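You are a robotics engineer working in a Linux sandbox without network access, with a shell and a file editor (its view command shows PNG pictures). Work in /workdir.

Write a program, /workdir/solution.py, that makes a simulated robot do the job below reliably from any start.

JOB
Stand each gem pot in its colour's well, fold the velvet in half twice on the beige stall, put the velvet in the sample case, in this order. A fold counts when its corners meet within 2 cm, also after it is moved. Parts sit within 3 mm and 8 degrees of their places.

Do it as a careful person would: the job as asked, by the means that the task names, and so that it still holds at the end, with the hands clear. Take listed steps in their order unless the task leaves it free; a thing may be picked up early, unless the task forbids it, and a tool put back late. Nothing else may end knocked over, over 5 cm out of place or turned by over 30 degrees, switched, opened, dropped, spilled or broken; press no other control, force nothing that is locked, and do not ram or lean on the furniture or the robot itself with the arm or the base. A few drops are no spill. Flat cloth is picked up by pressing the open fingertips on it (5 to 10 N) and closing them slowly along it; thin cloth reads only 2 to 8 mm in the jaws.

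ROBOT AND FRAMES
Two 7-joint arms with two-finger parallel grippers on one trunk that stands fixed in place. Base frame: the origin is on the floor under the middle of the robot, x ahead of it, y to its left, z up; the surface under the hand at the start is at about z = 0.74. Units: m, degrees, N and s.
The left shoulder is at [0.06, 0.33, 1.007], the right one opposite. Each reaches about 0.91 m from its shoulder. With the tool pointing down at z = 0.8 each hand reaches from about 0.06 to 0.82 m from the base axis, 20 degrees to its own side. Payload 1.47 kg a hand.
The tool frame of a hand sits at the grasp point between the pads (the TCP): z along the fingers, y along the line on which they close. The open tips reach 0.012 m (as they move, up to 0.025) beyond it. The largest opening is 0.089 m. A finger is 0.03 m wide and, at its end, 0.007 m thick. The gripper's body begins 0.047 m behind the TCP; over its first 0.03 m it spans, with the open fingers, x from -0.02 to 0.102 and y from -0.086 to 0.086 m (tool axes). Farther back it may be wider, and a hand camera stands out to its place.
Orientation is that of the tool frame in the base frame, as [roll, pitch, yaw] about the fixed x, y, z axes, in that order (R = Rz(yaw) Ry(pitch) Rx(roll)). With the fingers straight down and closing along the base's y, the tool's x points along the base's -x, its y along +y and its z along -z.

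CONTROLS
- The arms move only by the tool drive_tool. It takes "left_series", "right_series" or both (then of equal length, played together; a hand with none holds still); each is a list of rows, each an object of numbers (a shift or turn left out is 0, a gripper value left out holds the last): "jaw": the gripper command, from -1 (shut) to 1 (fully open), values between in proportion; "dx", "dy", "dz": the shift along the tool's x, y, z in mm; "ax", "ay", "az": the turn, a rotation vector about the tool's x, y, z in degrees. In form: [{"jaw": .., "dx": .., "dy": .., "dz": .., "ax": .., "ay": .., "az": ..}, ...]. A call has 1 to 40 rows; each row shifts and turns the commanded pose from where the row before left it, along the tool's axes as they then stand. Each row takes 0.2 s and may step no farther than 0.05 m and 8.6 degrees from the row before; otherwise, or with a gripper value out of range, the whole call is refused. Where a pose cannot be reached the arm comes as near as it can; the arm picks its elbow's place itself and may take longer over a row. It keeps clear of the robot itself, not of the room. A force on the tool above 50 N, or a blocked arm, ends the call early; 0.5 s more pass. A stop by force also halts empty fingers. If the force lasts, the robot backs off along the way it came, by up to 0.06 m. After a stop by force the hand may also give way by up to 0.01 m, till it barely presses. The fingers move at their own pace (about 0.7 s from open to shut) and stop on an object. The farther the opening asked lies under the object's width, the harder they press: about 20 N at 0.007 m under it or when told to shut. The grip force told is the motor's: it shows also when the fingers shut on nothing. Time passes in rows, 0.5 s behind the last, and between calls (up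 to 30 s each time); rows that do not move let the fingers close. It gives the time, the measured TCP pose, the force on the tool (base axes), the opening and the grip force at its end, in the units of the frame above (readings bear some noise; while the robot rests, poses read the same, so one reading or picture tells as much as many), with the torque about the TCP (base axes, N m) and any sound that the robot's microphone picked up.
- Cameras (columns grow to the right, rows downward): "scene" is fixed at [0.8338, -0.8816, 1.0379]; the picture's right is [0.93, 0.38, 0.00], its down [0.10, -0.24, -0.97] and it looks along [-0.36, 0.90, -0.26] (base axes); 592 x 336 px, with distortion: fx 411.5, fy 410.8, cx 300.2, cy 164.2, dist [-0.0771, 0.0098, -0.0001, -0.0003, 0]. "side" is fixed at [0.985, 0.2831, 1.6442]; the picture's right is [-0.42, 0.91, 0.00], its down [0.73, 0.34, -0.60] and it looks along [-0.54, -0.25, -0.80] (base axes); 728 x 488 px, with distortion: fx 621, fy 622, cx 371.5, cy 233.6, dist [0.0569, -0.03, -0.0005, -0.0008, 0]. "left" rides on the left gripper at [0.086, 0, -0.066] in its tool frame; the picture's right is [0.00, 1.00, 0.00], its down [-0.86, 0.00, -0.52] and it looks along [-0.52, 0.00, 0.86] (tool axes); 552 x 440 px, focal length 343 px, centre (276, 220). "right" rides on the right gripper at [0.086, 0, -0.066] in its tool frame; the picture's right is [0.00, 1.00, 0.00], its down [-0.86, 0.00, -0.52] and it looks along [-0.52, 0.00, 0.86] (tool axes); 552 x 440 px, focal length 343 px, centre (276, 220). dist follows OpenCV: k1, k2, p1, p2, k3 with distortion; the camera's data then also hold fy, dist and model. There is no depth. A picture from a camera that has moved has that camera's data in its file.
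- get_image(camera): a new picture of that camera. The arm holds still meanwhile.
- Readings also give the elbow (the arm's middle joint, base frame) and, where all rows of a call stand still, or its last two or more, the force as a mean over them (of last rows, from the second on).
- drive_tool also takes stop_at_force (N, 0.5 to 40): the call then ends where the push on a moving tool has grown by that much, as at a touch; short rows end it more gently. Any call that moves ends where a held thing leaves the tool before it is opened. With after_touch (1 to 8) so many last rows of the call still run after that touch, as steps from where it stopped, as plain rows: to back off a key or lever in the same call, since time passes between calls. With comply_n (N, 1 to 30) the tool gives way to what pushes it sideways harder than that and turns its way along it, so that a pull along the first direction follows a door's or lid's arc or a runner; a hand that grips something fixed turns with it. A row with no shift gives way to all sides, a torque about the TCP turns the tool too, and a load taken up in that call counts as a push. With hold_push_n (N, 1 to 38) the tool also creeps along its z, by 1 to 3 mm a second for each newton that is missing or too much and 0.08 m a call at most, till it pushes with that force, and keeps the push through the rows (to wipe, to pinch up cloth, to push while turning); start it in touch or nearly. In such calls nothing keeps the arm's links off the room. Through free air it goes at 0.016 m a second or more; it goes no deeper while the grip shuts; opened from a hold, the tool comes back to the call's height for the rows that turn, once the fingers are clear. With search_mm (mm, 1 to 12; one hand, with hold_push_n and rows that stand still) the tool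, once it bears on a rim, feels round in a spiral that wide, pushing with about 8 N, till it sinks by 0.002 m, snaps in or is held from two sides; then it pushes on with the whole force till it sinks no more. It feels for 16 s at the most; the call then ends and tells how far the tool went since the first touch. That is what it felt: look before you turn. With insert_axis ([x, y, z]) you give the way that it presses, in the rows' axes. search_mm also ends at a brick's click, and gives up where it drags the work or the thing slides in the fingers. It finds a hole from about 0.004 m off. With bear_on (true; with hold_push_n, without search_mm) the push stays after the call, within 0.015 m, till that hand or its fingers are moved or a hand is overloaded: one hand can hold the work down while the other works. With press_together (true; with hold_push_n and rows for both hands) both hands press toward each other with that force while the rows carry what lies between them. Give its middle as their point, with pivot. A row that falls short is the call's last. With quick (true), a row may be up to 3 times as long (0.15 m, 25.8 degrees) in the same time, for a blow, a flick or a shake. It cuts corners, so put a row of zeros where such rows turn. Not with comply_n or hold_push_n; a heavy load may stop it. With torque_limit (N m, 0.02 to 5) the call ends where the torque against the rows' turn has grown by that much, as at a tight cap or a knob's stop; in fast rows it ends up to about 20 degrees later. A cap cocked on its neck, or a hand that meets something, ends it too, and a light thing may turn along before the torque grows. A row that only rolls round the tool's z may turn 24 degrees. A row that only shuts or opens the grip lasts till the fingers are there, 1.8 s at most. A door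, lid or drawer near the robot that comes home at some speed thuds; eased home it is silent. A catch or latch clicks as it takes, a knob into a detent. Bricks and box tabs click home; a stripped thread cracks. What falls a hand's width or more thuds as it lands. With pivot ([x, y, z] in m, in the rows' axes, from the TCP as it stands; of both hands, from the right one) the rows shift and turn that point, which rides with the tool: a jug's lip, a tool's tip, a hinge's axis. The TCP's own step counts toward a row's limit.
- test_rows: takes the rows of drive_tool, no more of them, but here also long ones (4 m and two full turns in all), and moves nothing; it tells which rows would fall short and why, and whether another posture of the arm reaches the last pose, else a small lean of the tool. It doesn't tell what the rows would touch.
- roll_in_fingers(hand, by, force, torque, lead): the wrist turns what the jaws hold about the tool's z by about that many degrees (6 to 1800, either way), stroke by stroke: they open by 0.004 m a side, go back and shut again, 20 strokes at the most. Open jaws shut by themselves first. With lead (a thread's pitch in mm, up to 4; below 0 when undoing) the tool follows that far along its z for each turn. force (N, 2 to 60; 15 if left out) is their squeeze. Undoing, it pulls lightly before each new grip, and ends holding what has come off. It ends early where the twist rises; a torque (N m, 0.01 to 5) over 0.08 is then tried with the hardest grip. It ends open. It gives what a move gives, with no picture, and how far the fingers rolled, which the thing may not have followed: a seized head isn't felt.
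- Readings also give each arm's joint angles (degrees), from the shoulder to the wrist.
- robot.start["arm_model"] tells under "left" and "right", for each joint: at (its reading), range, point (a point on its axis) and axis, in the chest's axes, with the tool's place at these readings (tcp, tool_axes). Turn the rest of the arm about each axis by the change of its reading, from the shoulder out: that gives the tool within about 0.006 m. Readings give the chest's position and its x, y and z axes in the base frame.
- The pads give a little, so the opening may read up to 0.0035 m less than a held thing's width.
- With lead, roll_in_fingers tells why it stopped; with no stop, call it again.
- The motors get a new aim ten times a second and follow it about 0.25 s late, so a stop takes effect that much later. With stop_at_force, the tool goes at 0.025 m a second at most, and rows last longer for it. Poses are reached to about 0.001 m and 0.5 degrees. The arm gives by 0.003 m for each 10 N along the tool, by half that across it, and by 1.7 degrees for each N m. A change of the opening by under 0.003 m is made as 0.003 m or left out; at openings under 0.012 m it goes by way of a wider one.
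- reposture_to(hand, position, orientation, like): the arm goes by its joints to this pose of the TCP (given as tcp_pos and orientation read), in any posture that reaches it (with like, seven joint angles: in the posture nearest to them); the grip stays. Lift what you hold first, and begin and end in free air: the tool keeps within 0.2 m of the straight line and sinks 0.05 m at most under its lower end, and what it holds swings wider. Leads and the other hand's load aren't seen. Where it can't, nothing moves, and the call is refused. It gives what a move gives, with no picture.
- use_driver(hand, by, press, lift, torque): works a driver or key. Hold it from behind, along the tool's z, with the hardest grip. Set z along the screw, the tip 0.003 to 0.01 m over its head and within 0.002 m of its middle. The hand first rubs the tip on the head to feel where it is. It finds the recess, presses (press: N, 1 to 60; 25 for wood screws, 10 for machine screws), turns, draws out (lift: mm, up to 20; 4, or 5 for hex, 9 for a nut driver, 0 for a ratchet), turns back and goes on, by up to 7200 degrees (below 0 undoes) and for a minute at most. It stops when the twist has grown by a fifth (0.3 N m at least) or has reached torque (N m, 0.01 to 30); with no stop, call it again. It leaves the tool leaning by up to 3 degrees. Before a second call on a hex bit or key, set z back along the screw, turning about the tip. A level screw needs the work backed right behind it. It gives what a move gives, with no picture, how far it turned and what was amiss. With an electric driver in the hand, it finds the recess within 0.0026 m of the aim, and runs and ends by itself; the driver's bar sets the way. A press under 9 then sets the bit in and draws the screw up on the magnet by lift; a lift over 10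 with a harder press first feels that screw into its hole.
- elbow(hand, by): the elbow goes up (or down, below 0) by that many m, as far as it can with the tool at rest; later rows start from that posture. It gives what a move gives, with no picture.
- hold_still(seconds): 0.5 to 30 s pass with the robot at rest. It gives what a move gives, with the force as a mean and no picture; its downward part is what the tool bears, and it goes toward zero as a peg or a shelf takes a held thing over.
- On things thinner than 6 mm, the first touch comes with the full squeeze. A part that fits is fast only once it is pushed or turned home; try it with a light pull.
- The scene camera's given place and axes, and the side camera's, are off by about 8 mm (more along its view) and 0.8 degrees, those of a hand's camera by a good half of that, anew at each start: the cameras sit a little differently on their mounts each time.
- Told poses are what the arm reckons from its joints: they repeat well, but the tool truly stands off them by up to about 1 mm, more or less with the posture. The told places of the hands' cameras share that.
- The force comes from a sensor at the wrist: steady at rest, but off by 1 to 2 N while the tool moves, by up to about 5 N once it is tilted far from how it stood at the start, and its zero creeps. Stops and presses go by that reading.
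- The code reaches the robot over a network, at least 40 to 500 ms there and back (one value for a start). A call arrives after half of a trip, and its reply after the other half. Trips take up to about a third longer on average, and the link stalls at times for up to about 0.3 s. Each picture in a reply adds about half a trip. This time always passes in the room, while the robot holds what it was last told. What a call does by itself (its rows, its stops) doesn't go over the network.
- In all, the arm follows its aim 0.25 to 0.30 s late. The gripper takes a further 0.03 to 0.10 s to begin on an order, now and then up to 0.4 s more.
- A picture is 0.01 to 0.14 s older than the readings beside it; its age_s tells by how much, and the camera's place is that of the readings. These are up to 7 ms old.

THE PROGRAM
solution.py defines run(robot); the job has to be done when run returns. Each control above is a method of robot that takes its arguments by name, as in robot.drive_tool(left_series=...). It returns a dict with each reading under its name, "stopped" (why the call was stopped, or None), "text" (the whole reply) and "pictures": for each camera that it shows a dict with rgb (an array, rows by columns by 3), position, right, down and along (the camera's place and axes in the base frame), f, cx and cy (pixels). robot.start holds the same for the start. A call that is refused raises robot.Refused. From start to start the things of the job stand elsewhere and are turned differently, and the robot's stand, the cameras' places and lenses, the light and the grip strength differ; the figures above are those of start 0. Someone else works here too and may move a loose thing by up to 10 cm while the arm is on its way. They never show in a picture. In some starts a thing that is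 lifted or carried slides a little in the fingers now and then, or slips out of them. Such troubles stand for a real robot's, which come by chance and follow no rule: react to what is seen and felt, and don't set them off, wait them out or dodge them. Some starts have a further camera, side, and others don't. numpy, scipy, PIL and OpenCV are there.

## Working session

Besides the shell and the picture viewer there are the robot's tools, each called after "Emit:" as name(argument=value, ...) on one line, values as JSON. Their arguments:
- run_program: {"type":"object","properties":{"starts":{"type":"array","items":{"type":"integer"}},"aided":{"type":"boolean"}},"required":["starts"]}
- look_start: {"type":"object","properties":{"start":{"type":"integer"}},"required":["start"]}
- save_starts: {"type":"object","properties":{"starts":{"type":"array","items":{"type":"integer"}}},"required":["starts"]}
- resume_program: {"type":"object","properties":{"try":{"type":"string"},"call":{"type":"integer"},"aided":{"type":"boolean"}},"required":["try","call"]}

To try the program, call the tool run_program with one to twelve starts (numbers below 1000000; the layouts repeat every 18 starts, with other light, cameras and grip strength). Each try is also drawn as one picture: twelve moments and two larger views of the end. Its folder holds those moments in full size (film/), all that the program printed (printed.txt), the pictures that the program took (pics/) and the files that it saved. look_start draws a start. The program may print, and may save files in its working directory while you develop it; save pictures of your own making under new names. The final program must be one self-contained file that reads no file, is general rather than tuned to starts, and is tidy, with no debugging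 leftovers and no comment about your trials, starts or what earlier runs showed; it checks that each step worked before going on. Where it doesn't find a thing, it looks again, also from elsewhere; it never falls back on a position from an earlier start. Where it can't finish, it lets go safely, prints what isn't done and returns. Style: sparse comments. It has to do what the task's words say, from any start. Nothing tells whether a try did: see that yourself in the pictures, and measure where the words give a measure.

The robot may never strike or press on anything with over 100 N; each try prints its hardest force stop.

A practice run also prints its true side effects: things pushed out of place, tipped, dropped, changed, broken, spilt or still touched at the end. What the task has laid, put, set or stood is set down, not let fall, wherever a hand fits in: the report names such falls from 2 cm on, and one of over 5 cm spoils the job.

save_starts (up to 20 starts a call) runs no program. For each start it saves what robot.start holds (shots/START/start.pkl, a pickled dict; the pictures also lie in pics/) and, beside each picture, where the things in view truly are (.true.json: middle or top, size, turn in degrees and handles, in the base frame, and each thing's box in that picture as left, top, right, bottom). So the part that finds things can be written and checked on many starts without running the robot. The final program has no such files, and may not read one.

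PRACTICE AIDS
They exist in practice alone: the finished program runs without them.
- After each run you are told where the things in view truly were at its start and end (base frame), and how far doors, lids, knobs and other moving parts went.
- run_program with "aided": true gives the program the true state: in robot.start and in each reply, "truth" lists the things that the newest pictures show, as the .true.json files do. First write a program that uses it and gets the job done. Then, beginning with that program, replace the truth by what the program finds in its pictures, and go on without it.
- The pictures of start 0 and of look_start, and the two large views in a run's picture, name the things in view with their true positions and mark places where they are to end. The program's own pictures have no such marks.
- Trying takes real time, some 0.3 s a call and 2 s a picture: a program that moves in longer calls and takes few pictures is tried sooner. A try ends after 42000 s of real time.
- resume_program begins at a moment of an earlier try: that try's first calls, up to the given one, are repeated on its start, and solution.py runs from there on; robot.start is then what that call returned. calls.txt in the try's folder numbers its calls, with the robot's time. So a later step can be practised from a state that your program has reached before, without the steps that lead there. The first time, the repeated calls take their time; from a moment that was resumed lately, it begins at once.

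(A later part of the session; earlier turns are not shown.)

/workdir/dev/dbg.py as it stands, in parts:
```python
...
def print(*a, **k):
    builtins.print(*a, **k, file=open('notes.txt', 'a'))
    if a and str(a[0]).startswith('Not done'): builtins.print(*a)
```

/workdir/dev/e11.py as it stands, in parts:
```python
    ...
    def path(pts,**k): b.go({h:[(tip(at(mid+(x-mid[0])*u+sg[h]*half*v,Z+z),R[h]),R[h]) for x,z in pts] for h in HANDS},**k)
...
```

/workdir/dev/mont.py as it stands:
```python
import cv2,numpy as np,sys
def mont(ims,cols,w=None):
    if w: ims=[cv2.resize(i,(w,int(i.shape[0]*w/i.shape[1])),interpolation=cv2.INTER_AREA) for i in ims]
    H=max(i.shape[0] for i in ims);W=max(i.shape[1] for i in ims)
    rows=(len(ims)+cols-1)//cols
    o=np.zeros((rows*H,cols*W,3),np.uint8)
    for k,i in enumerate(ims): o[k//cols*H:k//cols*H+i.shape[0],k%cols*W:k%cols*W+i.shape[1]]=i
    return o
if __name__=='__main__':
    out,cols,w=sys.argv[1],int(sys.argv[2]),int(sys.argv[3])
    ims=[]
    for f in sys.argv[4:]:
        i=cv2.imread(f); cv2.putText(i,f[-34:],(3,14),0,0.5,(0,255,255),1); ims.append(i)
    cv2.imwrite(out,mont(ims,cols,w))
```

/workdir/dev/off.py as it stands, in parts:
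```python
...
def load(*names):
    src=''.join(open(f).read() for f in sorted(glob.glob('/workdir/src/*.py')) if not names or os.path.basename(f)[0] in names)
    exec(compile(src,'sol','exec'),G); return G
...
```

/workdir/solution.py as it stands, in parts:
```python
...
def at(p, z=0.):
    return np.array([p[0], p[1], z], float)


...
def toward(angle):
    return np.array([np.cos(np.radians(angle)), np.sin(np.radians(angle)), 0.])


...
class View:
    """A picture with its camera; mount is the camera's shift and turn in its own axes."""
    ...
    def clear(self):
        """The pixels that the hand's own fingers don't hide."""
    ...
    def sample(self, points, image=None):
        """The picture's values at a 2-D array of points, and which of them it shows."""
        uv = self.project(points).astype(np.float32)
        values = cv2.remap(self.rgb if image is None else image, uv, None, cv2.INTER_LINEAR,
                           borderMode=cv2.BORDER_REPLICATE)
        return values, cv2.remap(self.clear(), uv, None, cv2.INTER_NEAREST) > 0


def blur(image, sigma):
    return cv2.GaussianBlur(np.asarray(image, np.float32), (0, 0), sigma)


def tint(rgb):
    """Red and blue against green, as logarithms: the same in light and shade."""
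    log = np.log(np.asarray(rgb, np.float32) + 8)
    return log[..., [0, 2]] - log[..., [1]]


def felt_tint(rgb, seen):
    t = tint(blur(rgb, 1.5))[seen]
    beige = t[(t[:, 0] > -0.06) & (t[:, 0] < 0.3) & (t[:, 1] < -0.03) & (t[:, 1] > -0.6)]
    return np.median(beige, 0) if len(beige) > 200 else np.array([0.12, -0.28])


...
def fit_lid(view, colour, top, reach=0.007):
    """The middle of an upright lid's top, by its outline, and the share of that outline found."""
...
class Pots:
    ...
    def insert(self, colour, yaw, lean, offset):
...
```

View /workdir/dev/m.png

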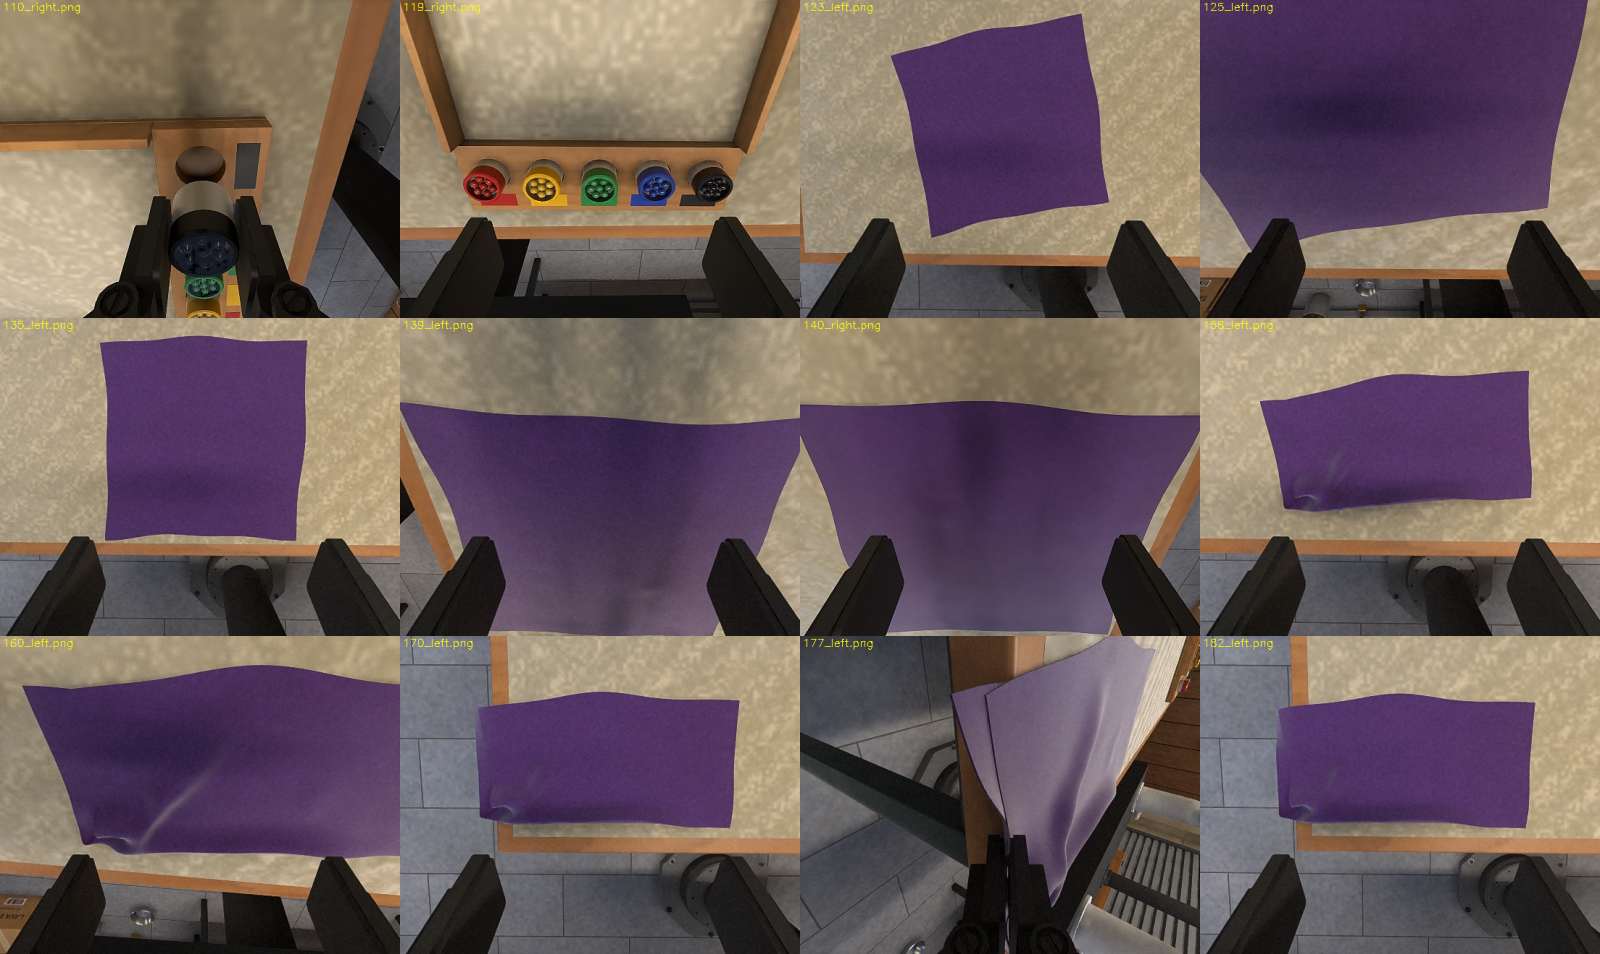

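```bash
cd /workdir && grep -n "" runs/040_start0/calls.txt | sed -n 100,130p | cut -c1-60 | tr '\n' ';'; echo; awk '$1>205 && $1<262' runs/040_start0/log.txt | cut -c1-110; for d in runs/03[5-9]*; do echo $d $(grep -o "free o[^ ]* l[^ ]*" $d/notes.txt $d/printed.txt 2>/dev/null | head -1 | cut -d: -f2); done
```

```text
100:100 199.7 s reposture_to;101:101 200.1 s get_image;102:102 203.1 s drive_tool;103:103 204.6 s drive_tool;104:104 206.6 s drive_tool;105:105 209.4 s drive_tool;106:106 211.1 s drive_tool;107:107 212.7 s drive_tool;108:108 215.1 s reposture_to;109:109 217.3 s drive_tool;110:110 217.6 s get_image;111:111 220.4 s reposture_to;112:112 224.1 s reposture_to;113:113 224.4 s get_image;114:114 224.9 s get_image;115:115 228.1 s drive_tool;116:116 229.6 s drive_tool;117:117 232.1 s drive_tool;118:118 240.9 s drive_tool;119:119 242.6 s drive_tool;120:120 246.6 s drive_tool;121:121 252.0 s drive_tool;122:122 254.6 s drive_tool;123:123 255.9 s drive_tool;124:124 259.8 s reposture_to;125:125 261.5 s drive_tool;126:126 264.0 s drive_tool;127:127 267.8 s reposture_to;128:128 269.5 s drive_tool;129:129 269.8 s get_image;130:130 271.8 s reposture_to;
206.6 left 6 [592, 193, 757] [0.9, -0.2, -2.2] 81 {'hold_push_n': 6}
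209.4 left 10 [527, 134, 756] [2.4, 0.8, -0.3] 81 {'hold_push_n': 6}
211.1 left 4 [524, 134, 761] [-3.2, -0.8, -3.4] 80 {}
212.7 left 3 [524, 134, 871] [0.0, -0.1, 0.6] 80 {}
217.3 left 2 [513, 170, 1058] [-0.3, -0.0, -0.4] 89 {}
228.1 left 6 [565, 312, 780] [-0.5, 0.0, -0.1] 39 {}
228.1 right 6 [579, 20, 780] [0.1, -0.2, -0.2] 40 {}
229.6 left 3 [566, 312, 768] [-0.2, 0.1, 0.2] 39 {}
229.6 right 3 [579, 21, 768] [0.1, -0.0, 0.1] 40 {}
232.1 left 6 [567, 312, 765] [1.6, 0.2, -2.3] 40 {'hold_push_n': 8}
232.1 right 6 [581, 22, 768] [2.0, 1.8, -0.1] 40 {'hold_push_n': 8}
240.9 left 10 [568, 312, 766] [0.4, -0.2, 1.0] 5 {'hold_push_n': 8}
240.9 right 10 [580, 23, 768] [-0.7, 0.2, 0.7] 2 {'hold_push_n': 8}
242.6 left 4 [566, 312, 770] [-1.9, -0.3, -4.5] 2 {}
242.6 right 4 [579, 21, 769] [-0.8, -1.5, -7.0] 2 {}
246.6 left 16 [631, 325, 929] [-0.5, -0.4, 0.2] 2 {}
246.6 right 16 [657, 35, 930] [0.1, 0.3, 0.3] 2 {}
252.0 left 20 [446, 309, 773] [-0.0, -0.1, -1.1] 2 {}
252.0 right 20 [471, 18, 775] [-0.8, -0.1, 1.1] 2 {}
254.6 left 8 [406, 305, 820] [-0.4, -0.6, -1.3] 40 {}
254.6 right 8 [432, 16, 823] [-0.3, 0.5, 1.3] 40 {}
255.9 right 2 [431, 15, 871] [-0.8, -0.1, 1.1] 40 {}
261.5 right 2 [361, -550, 990] [0.7, 0.1, 0.3] 89 {}
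runs/035_start7 free o[1,-2] l[-8,-9]
runs/036_start25 free o[0,-2] l[-6,-6]
runs/036_start43 free o[-1,0] l[-7,-7]
runs/036_start61 free o[0,-1] l[-6,-6]
runs/036_start7 free o[1,0] l[-7,-6]
runs/036_start79 free o[-1,-2] l[-6,-6]
runs/037_start25 free o[0,-2] l[-6,-6]
runs/037_start43 free o[-1,0] l[-7,-7]
runs/037_start61 free o[-2,-3] l[-7,-7]
runs/037_start7 free o[-2,-1] l[-8,-8]
runs/037_start79 free o[1,-3] l[-7,-6]
runs/038_start25 free o[1,-4] l[-8,-6]
runs/038_start43 free o[1,-1] l[-7,-8]
runs/038_start7 free o[-1,-1] l[-7,-6]
runs/039_start25 free o[0,-2] l[-6,-6]
runs/039_start43 free o[0,-1] l[-6,-7]
runs/039_start61 free o[1,-3] l[-7,-6]
runs/039_start7 free o[4,-1] l[-9,-9]
```

```bash
cd /workdir && cat dev/r9.py; sed -n 1,200p dev/v2.py | grep -n "def lay" -A22; cat runs/040_start0/pics/000_scene.json | head -c 600; python3 - <<'E'
import pickle,json
d=pickle.load(open('/workdir/shots/0/start.pkl','rb'))
print(d.keys())
t=json.load(open('/workdir/shots/0/pics/000_side.true.json'))
for x in (t if isinstance(t,list) else t.get('things',t)): 
    if 'velvet' in str(x.get('name')) or 'black' in str(x.get('name')): print(x)
E
```

```text
def run(robot):
    rig = Rig(robot); V = Velvet(Quick(rig)); c = np.array([0.53, 0.17, 0]); case = Case(true_well(rig, 2), 0)
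    k = variant(robot, yaw=[0, 20], over=[0.024, 0.032])
    view = rig.look('left', case.point(0.02, 0.82), 0, 20, 0.4)[0]; near, end = find_rim(view, 180), find_rim(view, 90)
    #print(mm(near.point - case.middle), round(near.way, 1), mm(end.point - case.middle), round(end.way, 1))
    corner = near.crossing(end.point, end.way + 90)
    first_fold(rig, V, c, 95)
    o = V.measure(c, 95, 0.13); rig.park('right')
    way = end.way - 180 + k['yaw']; u, v = toward(way), toward(way + 90); length = gap(*o.side(0))
    a, m = o.side(90); grip = o.border(a + 0.07 * unit(m - a), o.yaw + 90); turn = way + 90 - o.yaw
    goal = corner - 0.115 * near.out - k['over'] * u
    c = goal + spin(turn).apply(o.middle - grip); spot = o.middle + 0.05 * toward(o.yaw + 90) + 0.01 * toward(o.yaw)
    V.slide('left', spot, o.yaw - 90, goal + spin(turn).apply(spot - grip), turn)
    o, view = inspect(rig, 'left', c + 0.05 * v - 0.05 * u, 0.32); T = tr(rig, None); rel(rig, 'slid', -v, way + 180)
    b, a = o.side(way + 90); print(' seen a', mm(a - T[0]), 'b', mm(b - T[2]), 'len', mm(length), mm(gap(a, b)), end='')
    a = a + (length - gap(a, b)) / (-u @ end.out) * end.out; m = unit(b - a); way = heading(m); u, v = m, toward(way + 90)
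    p = take(rig, 'left', end, a - 0.07 * v, way, 55); print(' b moved', mm(tr(rig, None)[2] - T[2])); rel(rig, 'held', -v, way + 180)
    q = p + 2 * (((a + b) / 2 - p) @ m) * m
    rig.move('left', under((p + q) / 2, 0.125, way, 0), under(q, 0.014, way, -50), under(q, 0.014, way, -50), step=0.013, turn=5); rel(rig, 'down', -u, heading(v))
    rig.move('left', *[under(q, 0.014, way, -50, w) for w in (0.013, 0.013, 0.02)], under(q + 0.045 * u, 0.03, way, -50, 0.02), step=0.013); rig.rise('left'); rel(rig, 'free', -u, heading(v))
    o, view = inspect(rig, 'left', b - 0.07 * (u + v), 0.25)
    stack = min(o.corners, key=lambda x: gap(x, b)); grip = o.border(stack - 0.05 * v - 0.03 * u, way)
    way2 = end.way - 180 + k['yaw']; turn = way2 + 180 - way; u, v = toward(way2), toward(way2 + 90)
    goal = corner - 0.135 * near.out - k['over'] * u; spot = o.middle + 0.015 * toward(way); c = goal + spin(turn).apply(spot - grip)
    V.slide('left', spot, way, c, turn)
    o, view = inspect(rig, 'left', c, 0.25); rel(rig, 'slid', u, way2 - 90)
    p = take(rig, 'left', end, goal, way2, 55); rel(rig, 'held', u, way2 - 90); print()
    w3 = case.yaw - 90; u3 = toward(w3); e = case.bay() - 0.05 * u3 - (0.03 + 0.015) * toward(case.yaw)
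    rig.move('left', under(p + 0.05 * u, 0.11, way2, 30), under(p + 0.13 * u, 0.19, way2, 20), under(e + 0.11 * u3, 0.18, w3, 45), under(e + 0.11 * u3, 0.18, w3, 45), step=0.025); rel(rig, 'hang', u3, w3 - 90); shots(rig, 'left', 'scene')
    rig.move('left', under(e + 0.11 * u3, 0.125, w3, 45), under(e, 0.022, w3, 38), under(e, 0.022, w3, 38), step=0.013); rel(rig, 'laid', u3, w3 - 90); shots(rig, 'left')
    rig.move('left', *[under(e, 0.022, w3, 38, w) for w in (0.013, 0.013, 0.02)], under(e - 0.03 * u3, 0.04, w3, 38, 0.02), under(e - 0.06 * u3, 0.09, w3, 38, 0.02), step=0.01); rel(rig, 'free', u3, w3 - 90)
    rig.park('left'); inspect(rig, 'right', case.bay(), 0.3)
{"position": [0.8338, -0.8816, 1.0379], "right": [0.9264, 0.3764, 0.0], "down": [0.0963, -0.2369, -0.9667], "along": [-0.3639, 0.8956, -0.2558], "f": 411.5, "cx": 300.2, "cy": 164.2, "fy": 410.8, "dist": [-0.0771, 0.0098, -0.0001, -0.0003, 0], "model": "radial", "age_s": 0.089}dict_keys(['stopped', 'text', 'time', 'left_tcp_pos', 'left_orientation', 'left_wrist_force', 'left_moment', 'left_width', 'left_grasp_force', 'left_joint angles', 'left_elbow', 'right_tcp_pos', 'right_orientation', 'right_wrist_force', 'right_moment', 'right_width', 'right_grasp_force', 'right_joint angles', 'right_elbow', 'chest position', 'chest axes', 'pictures', 'arm_model'])
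{'name': 'black gem pot', 'centre': [0.489, -0.057, 0.757], 'size': [0.03, 0.03, 0.034], 'yaw': 158.0, 'tilt': 0, 'foot_top_z': [0.74, 0.773], 'box': [307, 253, 326, 278]}
{'name': 'velvet', 'centre': [0.636, 0.237, 0.74], 'corners': [[0.823, 0.112, 0.742], [0.755, 0.428, 0.741], [0.438, 0.367, 0.741], [0.506, 0.05, 0.741]], 'top_z': 0.742, 'own_corners': [[0.438, 0.367, 0.741], [0.506, 0.05, 0.741], [0.823, 0.112, 0.742], [0.755, 0.428, 0.741]], 'lies_open': 1.0, 'box': [314, 301, 568, 490]}
```

```bash
cd /workdir/runs/040_start16/pics && ls | tr '\n' ' ' | cut -c1-1500; python3 /workdir/dev/mont.py /workdir/dev/m.png 4 400 $(ls *right.png | sed -n '8,10p;17,21p')
```

```text
000_left.json 000_left.png 000_right.json 000_right.png 000_scene.json 000_scene.png 000_side.json 000_side.png 004_left.json 004_left.png 007_left.json 007_left.png 011_left.json 011_left.png 015_right.json 015_right.png 018_right.json 018_right.png 021_right.json 021_right.png 025_right.json 025_right.png 028_left.json 028_left.png 033_right.json 033_right.png 040_right.json 040_right.png 049_right.json 049_right.png 054_right.json 054_right.png 056_right.json 056_right.png 060_right.json 060_right.png 070_right.json 070_right.png 072_right.json 072_right.png 075_right.json 075_right.png 077_right.json 077_right.png 081_right.json 081_right.png 085_right.json 085_right.png 092_right.json 092_right.png 100_right.json 100_right.png 106_right.json 106_right.png 115_right.json 115_right.png 121_right.json 121_right.png 129_right.json 129_right.png 138_right.json 138_right.png 147_right.json 147_right.png 151_right.json 151_right.png 153_right.json 153_right.png 156_right.json 156_right.png 158_right.json 158_right.png 160_right.json 160_right.png 162_right.json 162_right.png 165_right.json 165_right.png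 167_right.json 167_right.png 169_right.json 169_right.png 171_right.json 171_right.png 
```

View /workdir/dev/m.png

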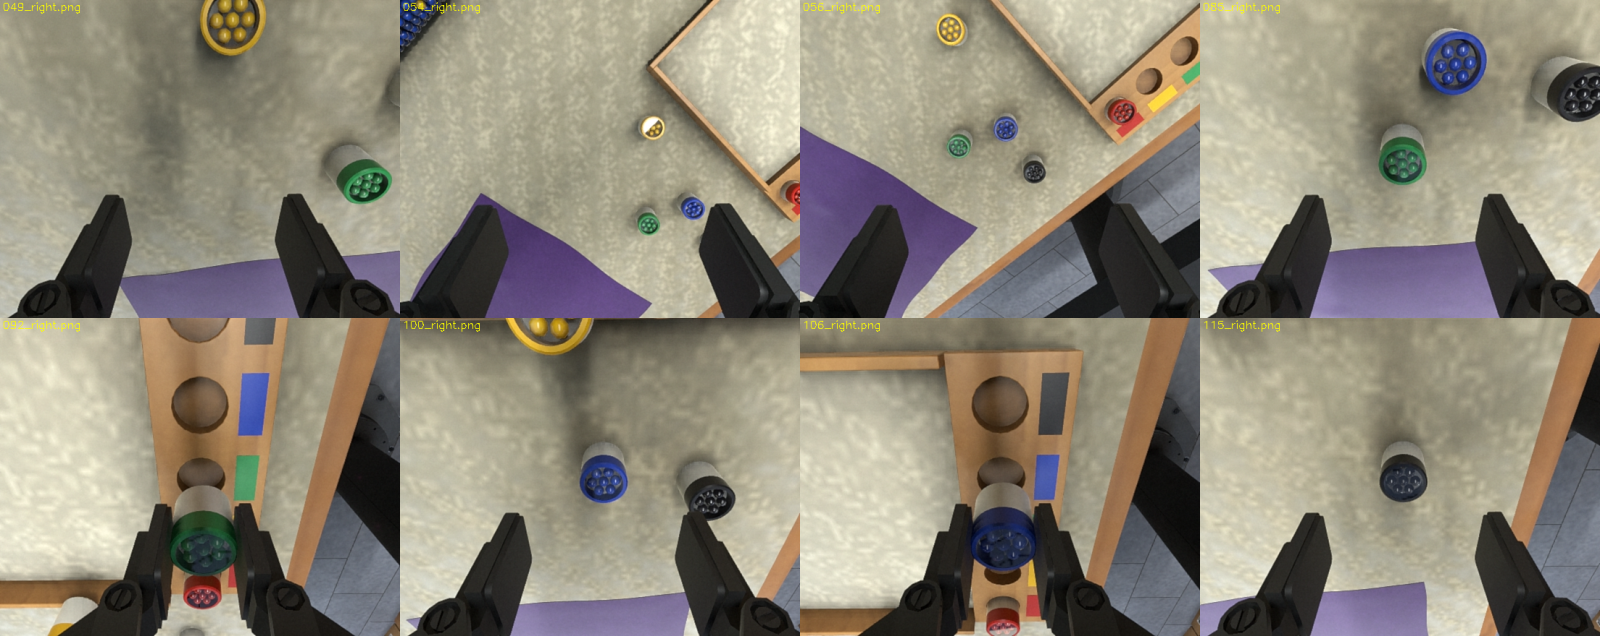

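```bash
cd /workdir/runs/040_start16/pics && python3 /workdir/dev/mont.py /workdir/dev/m.png 4 400 070_right.png 072_right.png 075_right.png 077_right.png 081_right.png 129_right.png 138_right.png 147_right.png; cat 129_right.json; cat ../printed.txt | cut -c1-300 | head -20
```

```text
{"position": [0.5944, -0.2581, 0.9022], "right": [-1.0, -0.0017, -0.0033], "down": [-0.0032, 0.8545, 0.5194], "along": [0.002, 0.5194, -0.8545], "f": 342.6, "cx": 276.0, "cy": 220.0, "age_s": 0.027}Not done: standing the gem pots in their wells, the first fold, the second fold, putting the velvet in the case (the yellow pot was not found).
```

View /workdir/dev/m.png

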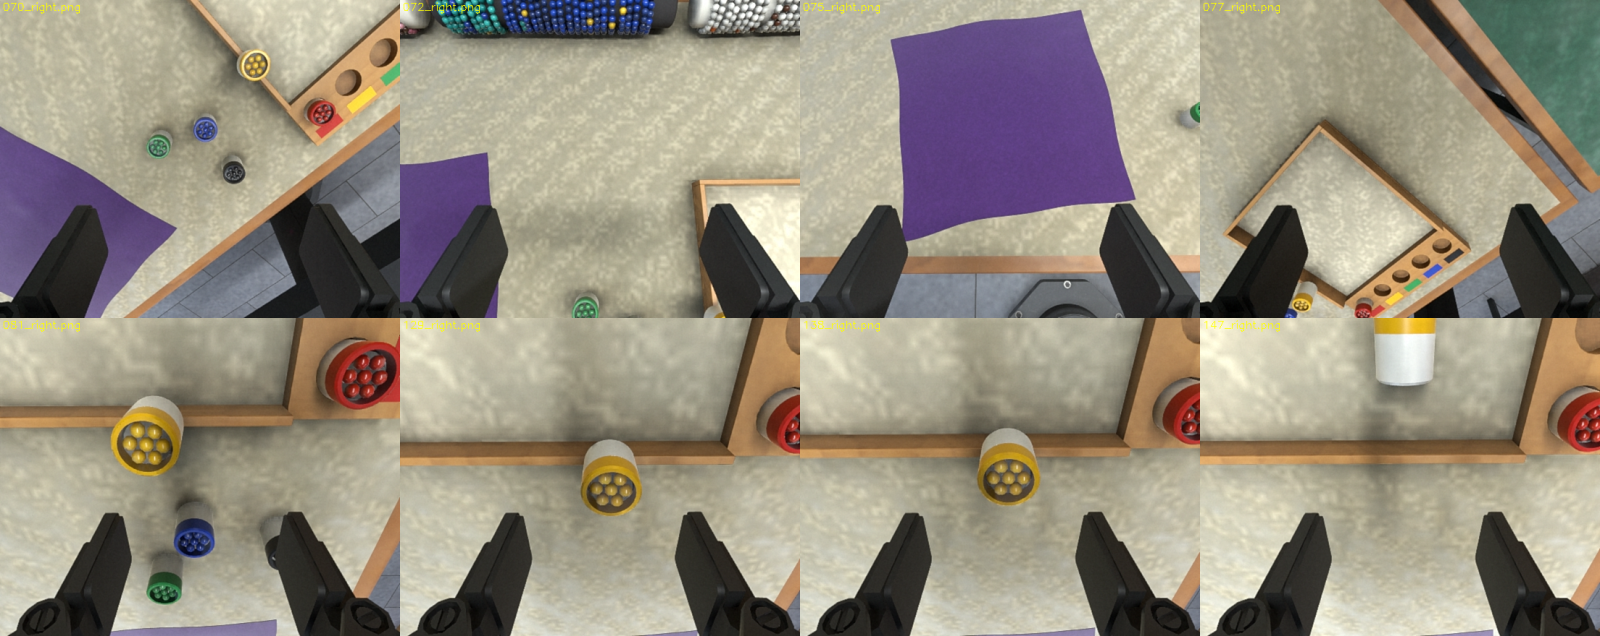

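```bash
cd /workdir && python3 - <<'E'
import json,glob,numpy as np
for s in range(18):
    T={}
    for f in glob.glob(f'shots/{s}/pics/*.true.json'):
        t=json.load(open(f))
        for x in (t if isinstance(t,list) else t.get('things',t)):
            if 'centre' in x: T[x['name']]=x
    c=T['sample case']; P=np.array([T[k]['centre'][:2] for k in T if 'gem pot' in k and 'goal' not in k])
    v=T.get('velvet')
    print(s, round(c['centre'][0]-.211,3), c['centre'][1], c['yaw'], 'potdist',np.round(np.linalg.norm(P-[.06,-.33],axis=1).max(),2), np.round(P.min(0)-c['centre'][:2],2),np.round(P.max(0)-c['centre'][:2],2), v and np.round(np.array(v['centre'][:2])-c['centre'][:2],2))
E
grep -l "left the tool" runs/*/notes.txt runs/*/printed.txt 2>/dev/null | tr '\n' ' '; grep -h "slipped" runs/*/printed.txt | sort | uniq -c
```

```text
0 0.387 -0.305 -90.0 potdist 0.68 [-0.16  0.19] [0.07 0.3 ] [0.04 0.54]
1 0.237 -0.305 -90.0 potdist 0.62 [-0.16  0.19] [0.2 0.3] [0.04 0.55]
2 0.287 -0.305 -90.0 potdist 0.72 [-0.07  0.17] [0.22 0.31] [0.05 0.53]
3 0.387 -0.305 -90.0 potdist 0.71 [-0.16  0.19] [0.09 0.3 ] [0.07 0.5 ]
4 0.287 -0.305 -90.0 potdist 0.65 [-0.07  0.19] [0.17 0.3 ] [0.   0.56]
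5 0.237 -0.405 -90.0 potdist 0.59 [-0.06  0.18] [0.17 0.3 ] [-0.02  0.53]
6 0.237 -0.255 -90.0 potdist 0.61 [-0.15  0.16] [0.12 0.26] [0.04 0.52]
7 0.237 -0.355 -90.0 potdist 0.57 [-0.08  0.15] [0.16 0.28] [0.03 0.57]
8 0.237 -0.305 -90.0 potdist 0.64 [-0.13  0.18] [0.22 0.3 ] [0.06 0.54]
9 0.287 -0.305 -90.0 potdist 0.63 [-0.15  0.16] [0.11 0.29] [-0.04  0.53]
10 0.287 -0.205 -90.0 potdist 0.73 [-0.16  0.15] [0.19 0.32] [-0.    0.52]
11 0.337 -0.355 -90.0 potdist 0.67 [-0.13  0.21] [0.15 0.28] [0.05 0.55]
12 0.187 -0.355 -90.0 potdist 0.56 [-0.03  0.16] [0.17 0.26] [0.06 0.52]
13 0.237 -0.305 -90.0 potdist 0.6 [-0.06  0.17] [0.15 0.31] [-0.02  0.53]
14 0.237 -0.255 -90.0 potdist 0.61 [-0.07  0.16] [0.12 0.29] [0.02 0.57]
15 0.187 -0.355 -90.0 potdist 0.53 [-0.07  0.19] [0.15 0.32] [0.01 0.52]
16 0.387 -0.305 -90.0 potdist 0.74 [-0.1   0.19] [0.17 0.27] [0.02 0.54]
17 0.337 -0.255 -90.0 potdist 0.66 [-0.16  0.21] [0.07 0.29] [0.03 0.54]
runs/040_start10/notes.txt runs/040_start12/notes.txt runs/040_start14/notes.txt runs/040_start16/notes.txt runs/006_start12/printed.txt runs/028_start97/printed.txt runs/030_start25/printed.txt runs/030_start7/printed.txt runs/030_start97/printed.txt runs/031_start79/printed.txt runs/033_start25/printed.txt runs/038_start25/printed.txt runs/038_start43/printed.txt runs/039_start43/printed.txt 
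```

```bash
cd /workdir && cat > dev/io_.py <<'E'
import json, glob, os, re, sys, numpy as np
from PIL import Image
sys.path.insert(0, '/workdir')
import solution as S
def load(f, mounts=None, width=None):
    d = json.load(open(f[:-4] + '.json')); d['rgb'] = np.array(Image.open(f).convert('RGB'))
    h = re.search(r'_(\w+)\.png', os.path.basename(f)).group(1)
    if h not in S.HANDS: return S.View(d)
    mf = os.path.dirname(f) + '/../mounts.txt'
    m = mounts or (eval(open(mf).read()) if os.path.exists(mf) else {h: [0] * 6})
    return S.View(d, h, S.OPEN if width is None else width, np.array(m[h]))
def truth(start):
    T = {}
    for f in glob.glob(f'/workdir/shots/{start % 18}/pics/*.true.json'):
        t = json.load(open(f))
        for x in (t if isinstance(t, list) else t.get('things', t)):
            if 'centre' in x: T[x['name']] = x
    return T
E
cat > dev/t_bb.py <<'E'
from io_ import *
import builtins
for d in sorted(glob.glob('/workdir/runs/040*') + glob.glob('/workdir/runs/00[4-7]*')):
    s = int(d.split('start')[1]); T = truth(s); out = {}
    for f in sorted(glob.glob(d + '/pics/*right.png')):
        v = load(f); felt = S.felt_tint(S.blur(v.rgb, .7), v.clear() > 0)
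        for c in ('black', 'blue'):
            top = S.at(T[c + ' gem pot']['centre'], 0.7735)
            if np.linalg.norm(v.eye - top) > 0.35: continue
            t, found = S.fit_lid(v, c, top)
            if found < 0.7: continue
            n = np.array([S.toward(a) for a in range(0, 360, 15)])
            for name, pts in (('ring', top + 0.0135 * n), ('win', np.r_[top + 0.008 * n, top + 0.004 * n])):
                rgb, seen = v.sample(pts[None]); tt = np.median(S.tint(rgb[0]) - felt, 0)
                out.setdefault((c, name), []).append([*tt, np.log((np.median(rgb.mean(-1)) + 8) / 148)])
    print(d[-11:], *[f"{k[0][:3]}-{k[1]} b {np.min(x,0)[1]:.2f}..{np.max(x,0)[1]:.2f} r {np.min(x,0)[0]:.2f}..{np.max(x,0)[0]:.2f} L {np.min(x,0)[2]:.1f}..{np.max(x,0)[2]:.1f}|" for k, x in sorted(out.items())])
E
cd dev && python3 t_bb.py
```

```text
004_start12
005_start12
006_start12
/006_start9
07_start102 blu-ring b 0.29..0.29 r -0.03..-0.03 L -0.3..-0.3| blu-win b 0.67..0.67 r -0.15..-0.15 L -0.4..-0.4|
007_start12
007_start30
007_start48
007_start66 blu-ring b 0.50..0.50 r -0.07..-0.07 L -0.6..-0.6| blu-win b 0.66..0.66 r -0.13..-0.13 L -0.7..-0.7|
007_start84
/040_start0 bla-ring b 0.06..0.28 r -0.07..-0.00 L -1.1..-0.5| bla-win b 0.17..0.40 r -0.15..-0.01 L -1.5..-1.2| blu-ring b 0.31..0.63 r -0.18..-0.10 L -0.7..-0.4| blu-win b 0.66..0.79 r -0.30..-0.23 L -0.9..-0.7|
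040_start10 bla-ring b 0.14..0.31 r -0.11..-0.03 L -1.2..-1.0| bla-win b 0.16..0.26 r -0.12..-0.02 L -1.6..-1.3| blu-ring b 0.50..0.88 r -0.29..-0.09 L -0.6..-0.0| blu-win b 0.55..0.61 r -0.21..-0.18 L -0.7..-0.5|
040_start11 bla-ring b 0.15..0.31 r -0.10..-0.03 L -1.0..-0.4| bla-win b 0.16..0.45 r -0.18..-0.04 L -1.0..-0.6| blu-ring b 0.68..0.79 r -0.26..-0.18 L -0.3..-0.1| blu-win b 0.66..0.66 r -0.25..-0.18 L -0.6..-0.3|
040_start12 bla-ring b 0.12..0.23 r -0.04..-0.01 L -1.1..-1.0| bla-win b 0.14..0.21 r -0.04..-0.03 L -1.5..-0.8| blu-ring b 0.33..0.91 r -0.35..-0.08 L -0.5..0.0| blu-win b 0.19..0.83 r -0.24..-0.12 L -0.9..0.6|
040_start14 bla-ring b 0.09..0.19 r -0.03..-0.01 L -1.2..-1.1| bla-win b 0.16..0.27 r -0.07..-0.03 L -1.5..-1.2| blu-ring b 0.68..0.87 r -0.32..-0.14 L -1.0..-0.4| blu-win b 0.56..0.70 r -0.22..-0.11 L -1.3..-0.6|
040_start16 bla-ring b 0.06..0.24 r -0.06..-0.01 L -1.1..-0.5| bla-win b 0.16..0.32 r -0.13..-0.03 L -1.1..-0.7| blu-ring b 0.40..0.89 r -0.31..-0.08 L -0.4..-0.0| blu-win b 0.26..0.77 r -0.25..-0.05 L -0.9..0.1|
/040_start3 bla-ring b 0.06..0.06 r -0.01..-0.01 L -0.6..-0.6| bla-win b 0.11..0.11 r -0.01..-0.01 L -1.0..-1.0| blu-ring b 0.26..0.62 r -0.13..-0.05 L -0.5..-0.3| blu-win b 0.65..0.75 r -0.22..-0.11 L -0.8..-0.6|
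/040_start5 bla-ring b 0.10..0.30 r -0.08..-0.02 L -1.0..-0.5| bla-win b 0.17..0.44 r -0.18..-0.04 L -1.4..-0.9| blu-ring b 0.54..0.88 r -0.33..-0.11 L -0.6..-0.2| blu-win b 0.65..0.81 r -0.29..-0.16 L -0.8..-0.6|
```

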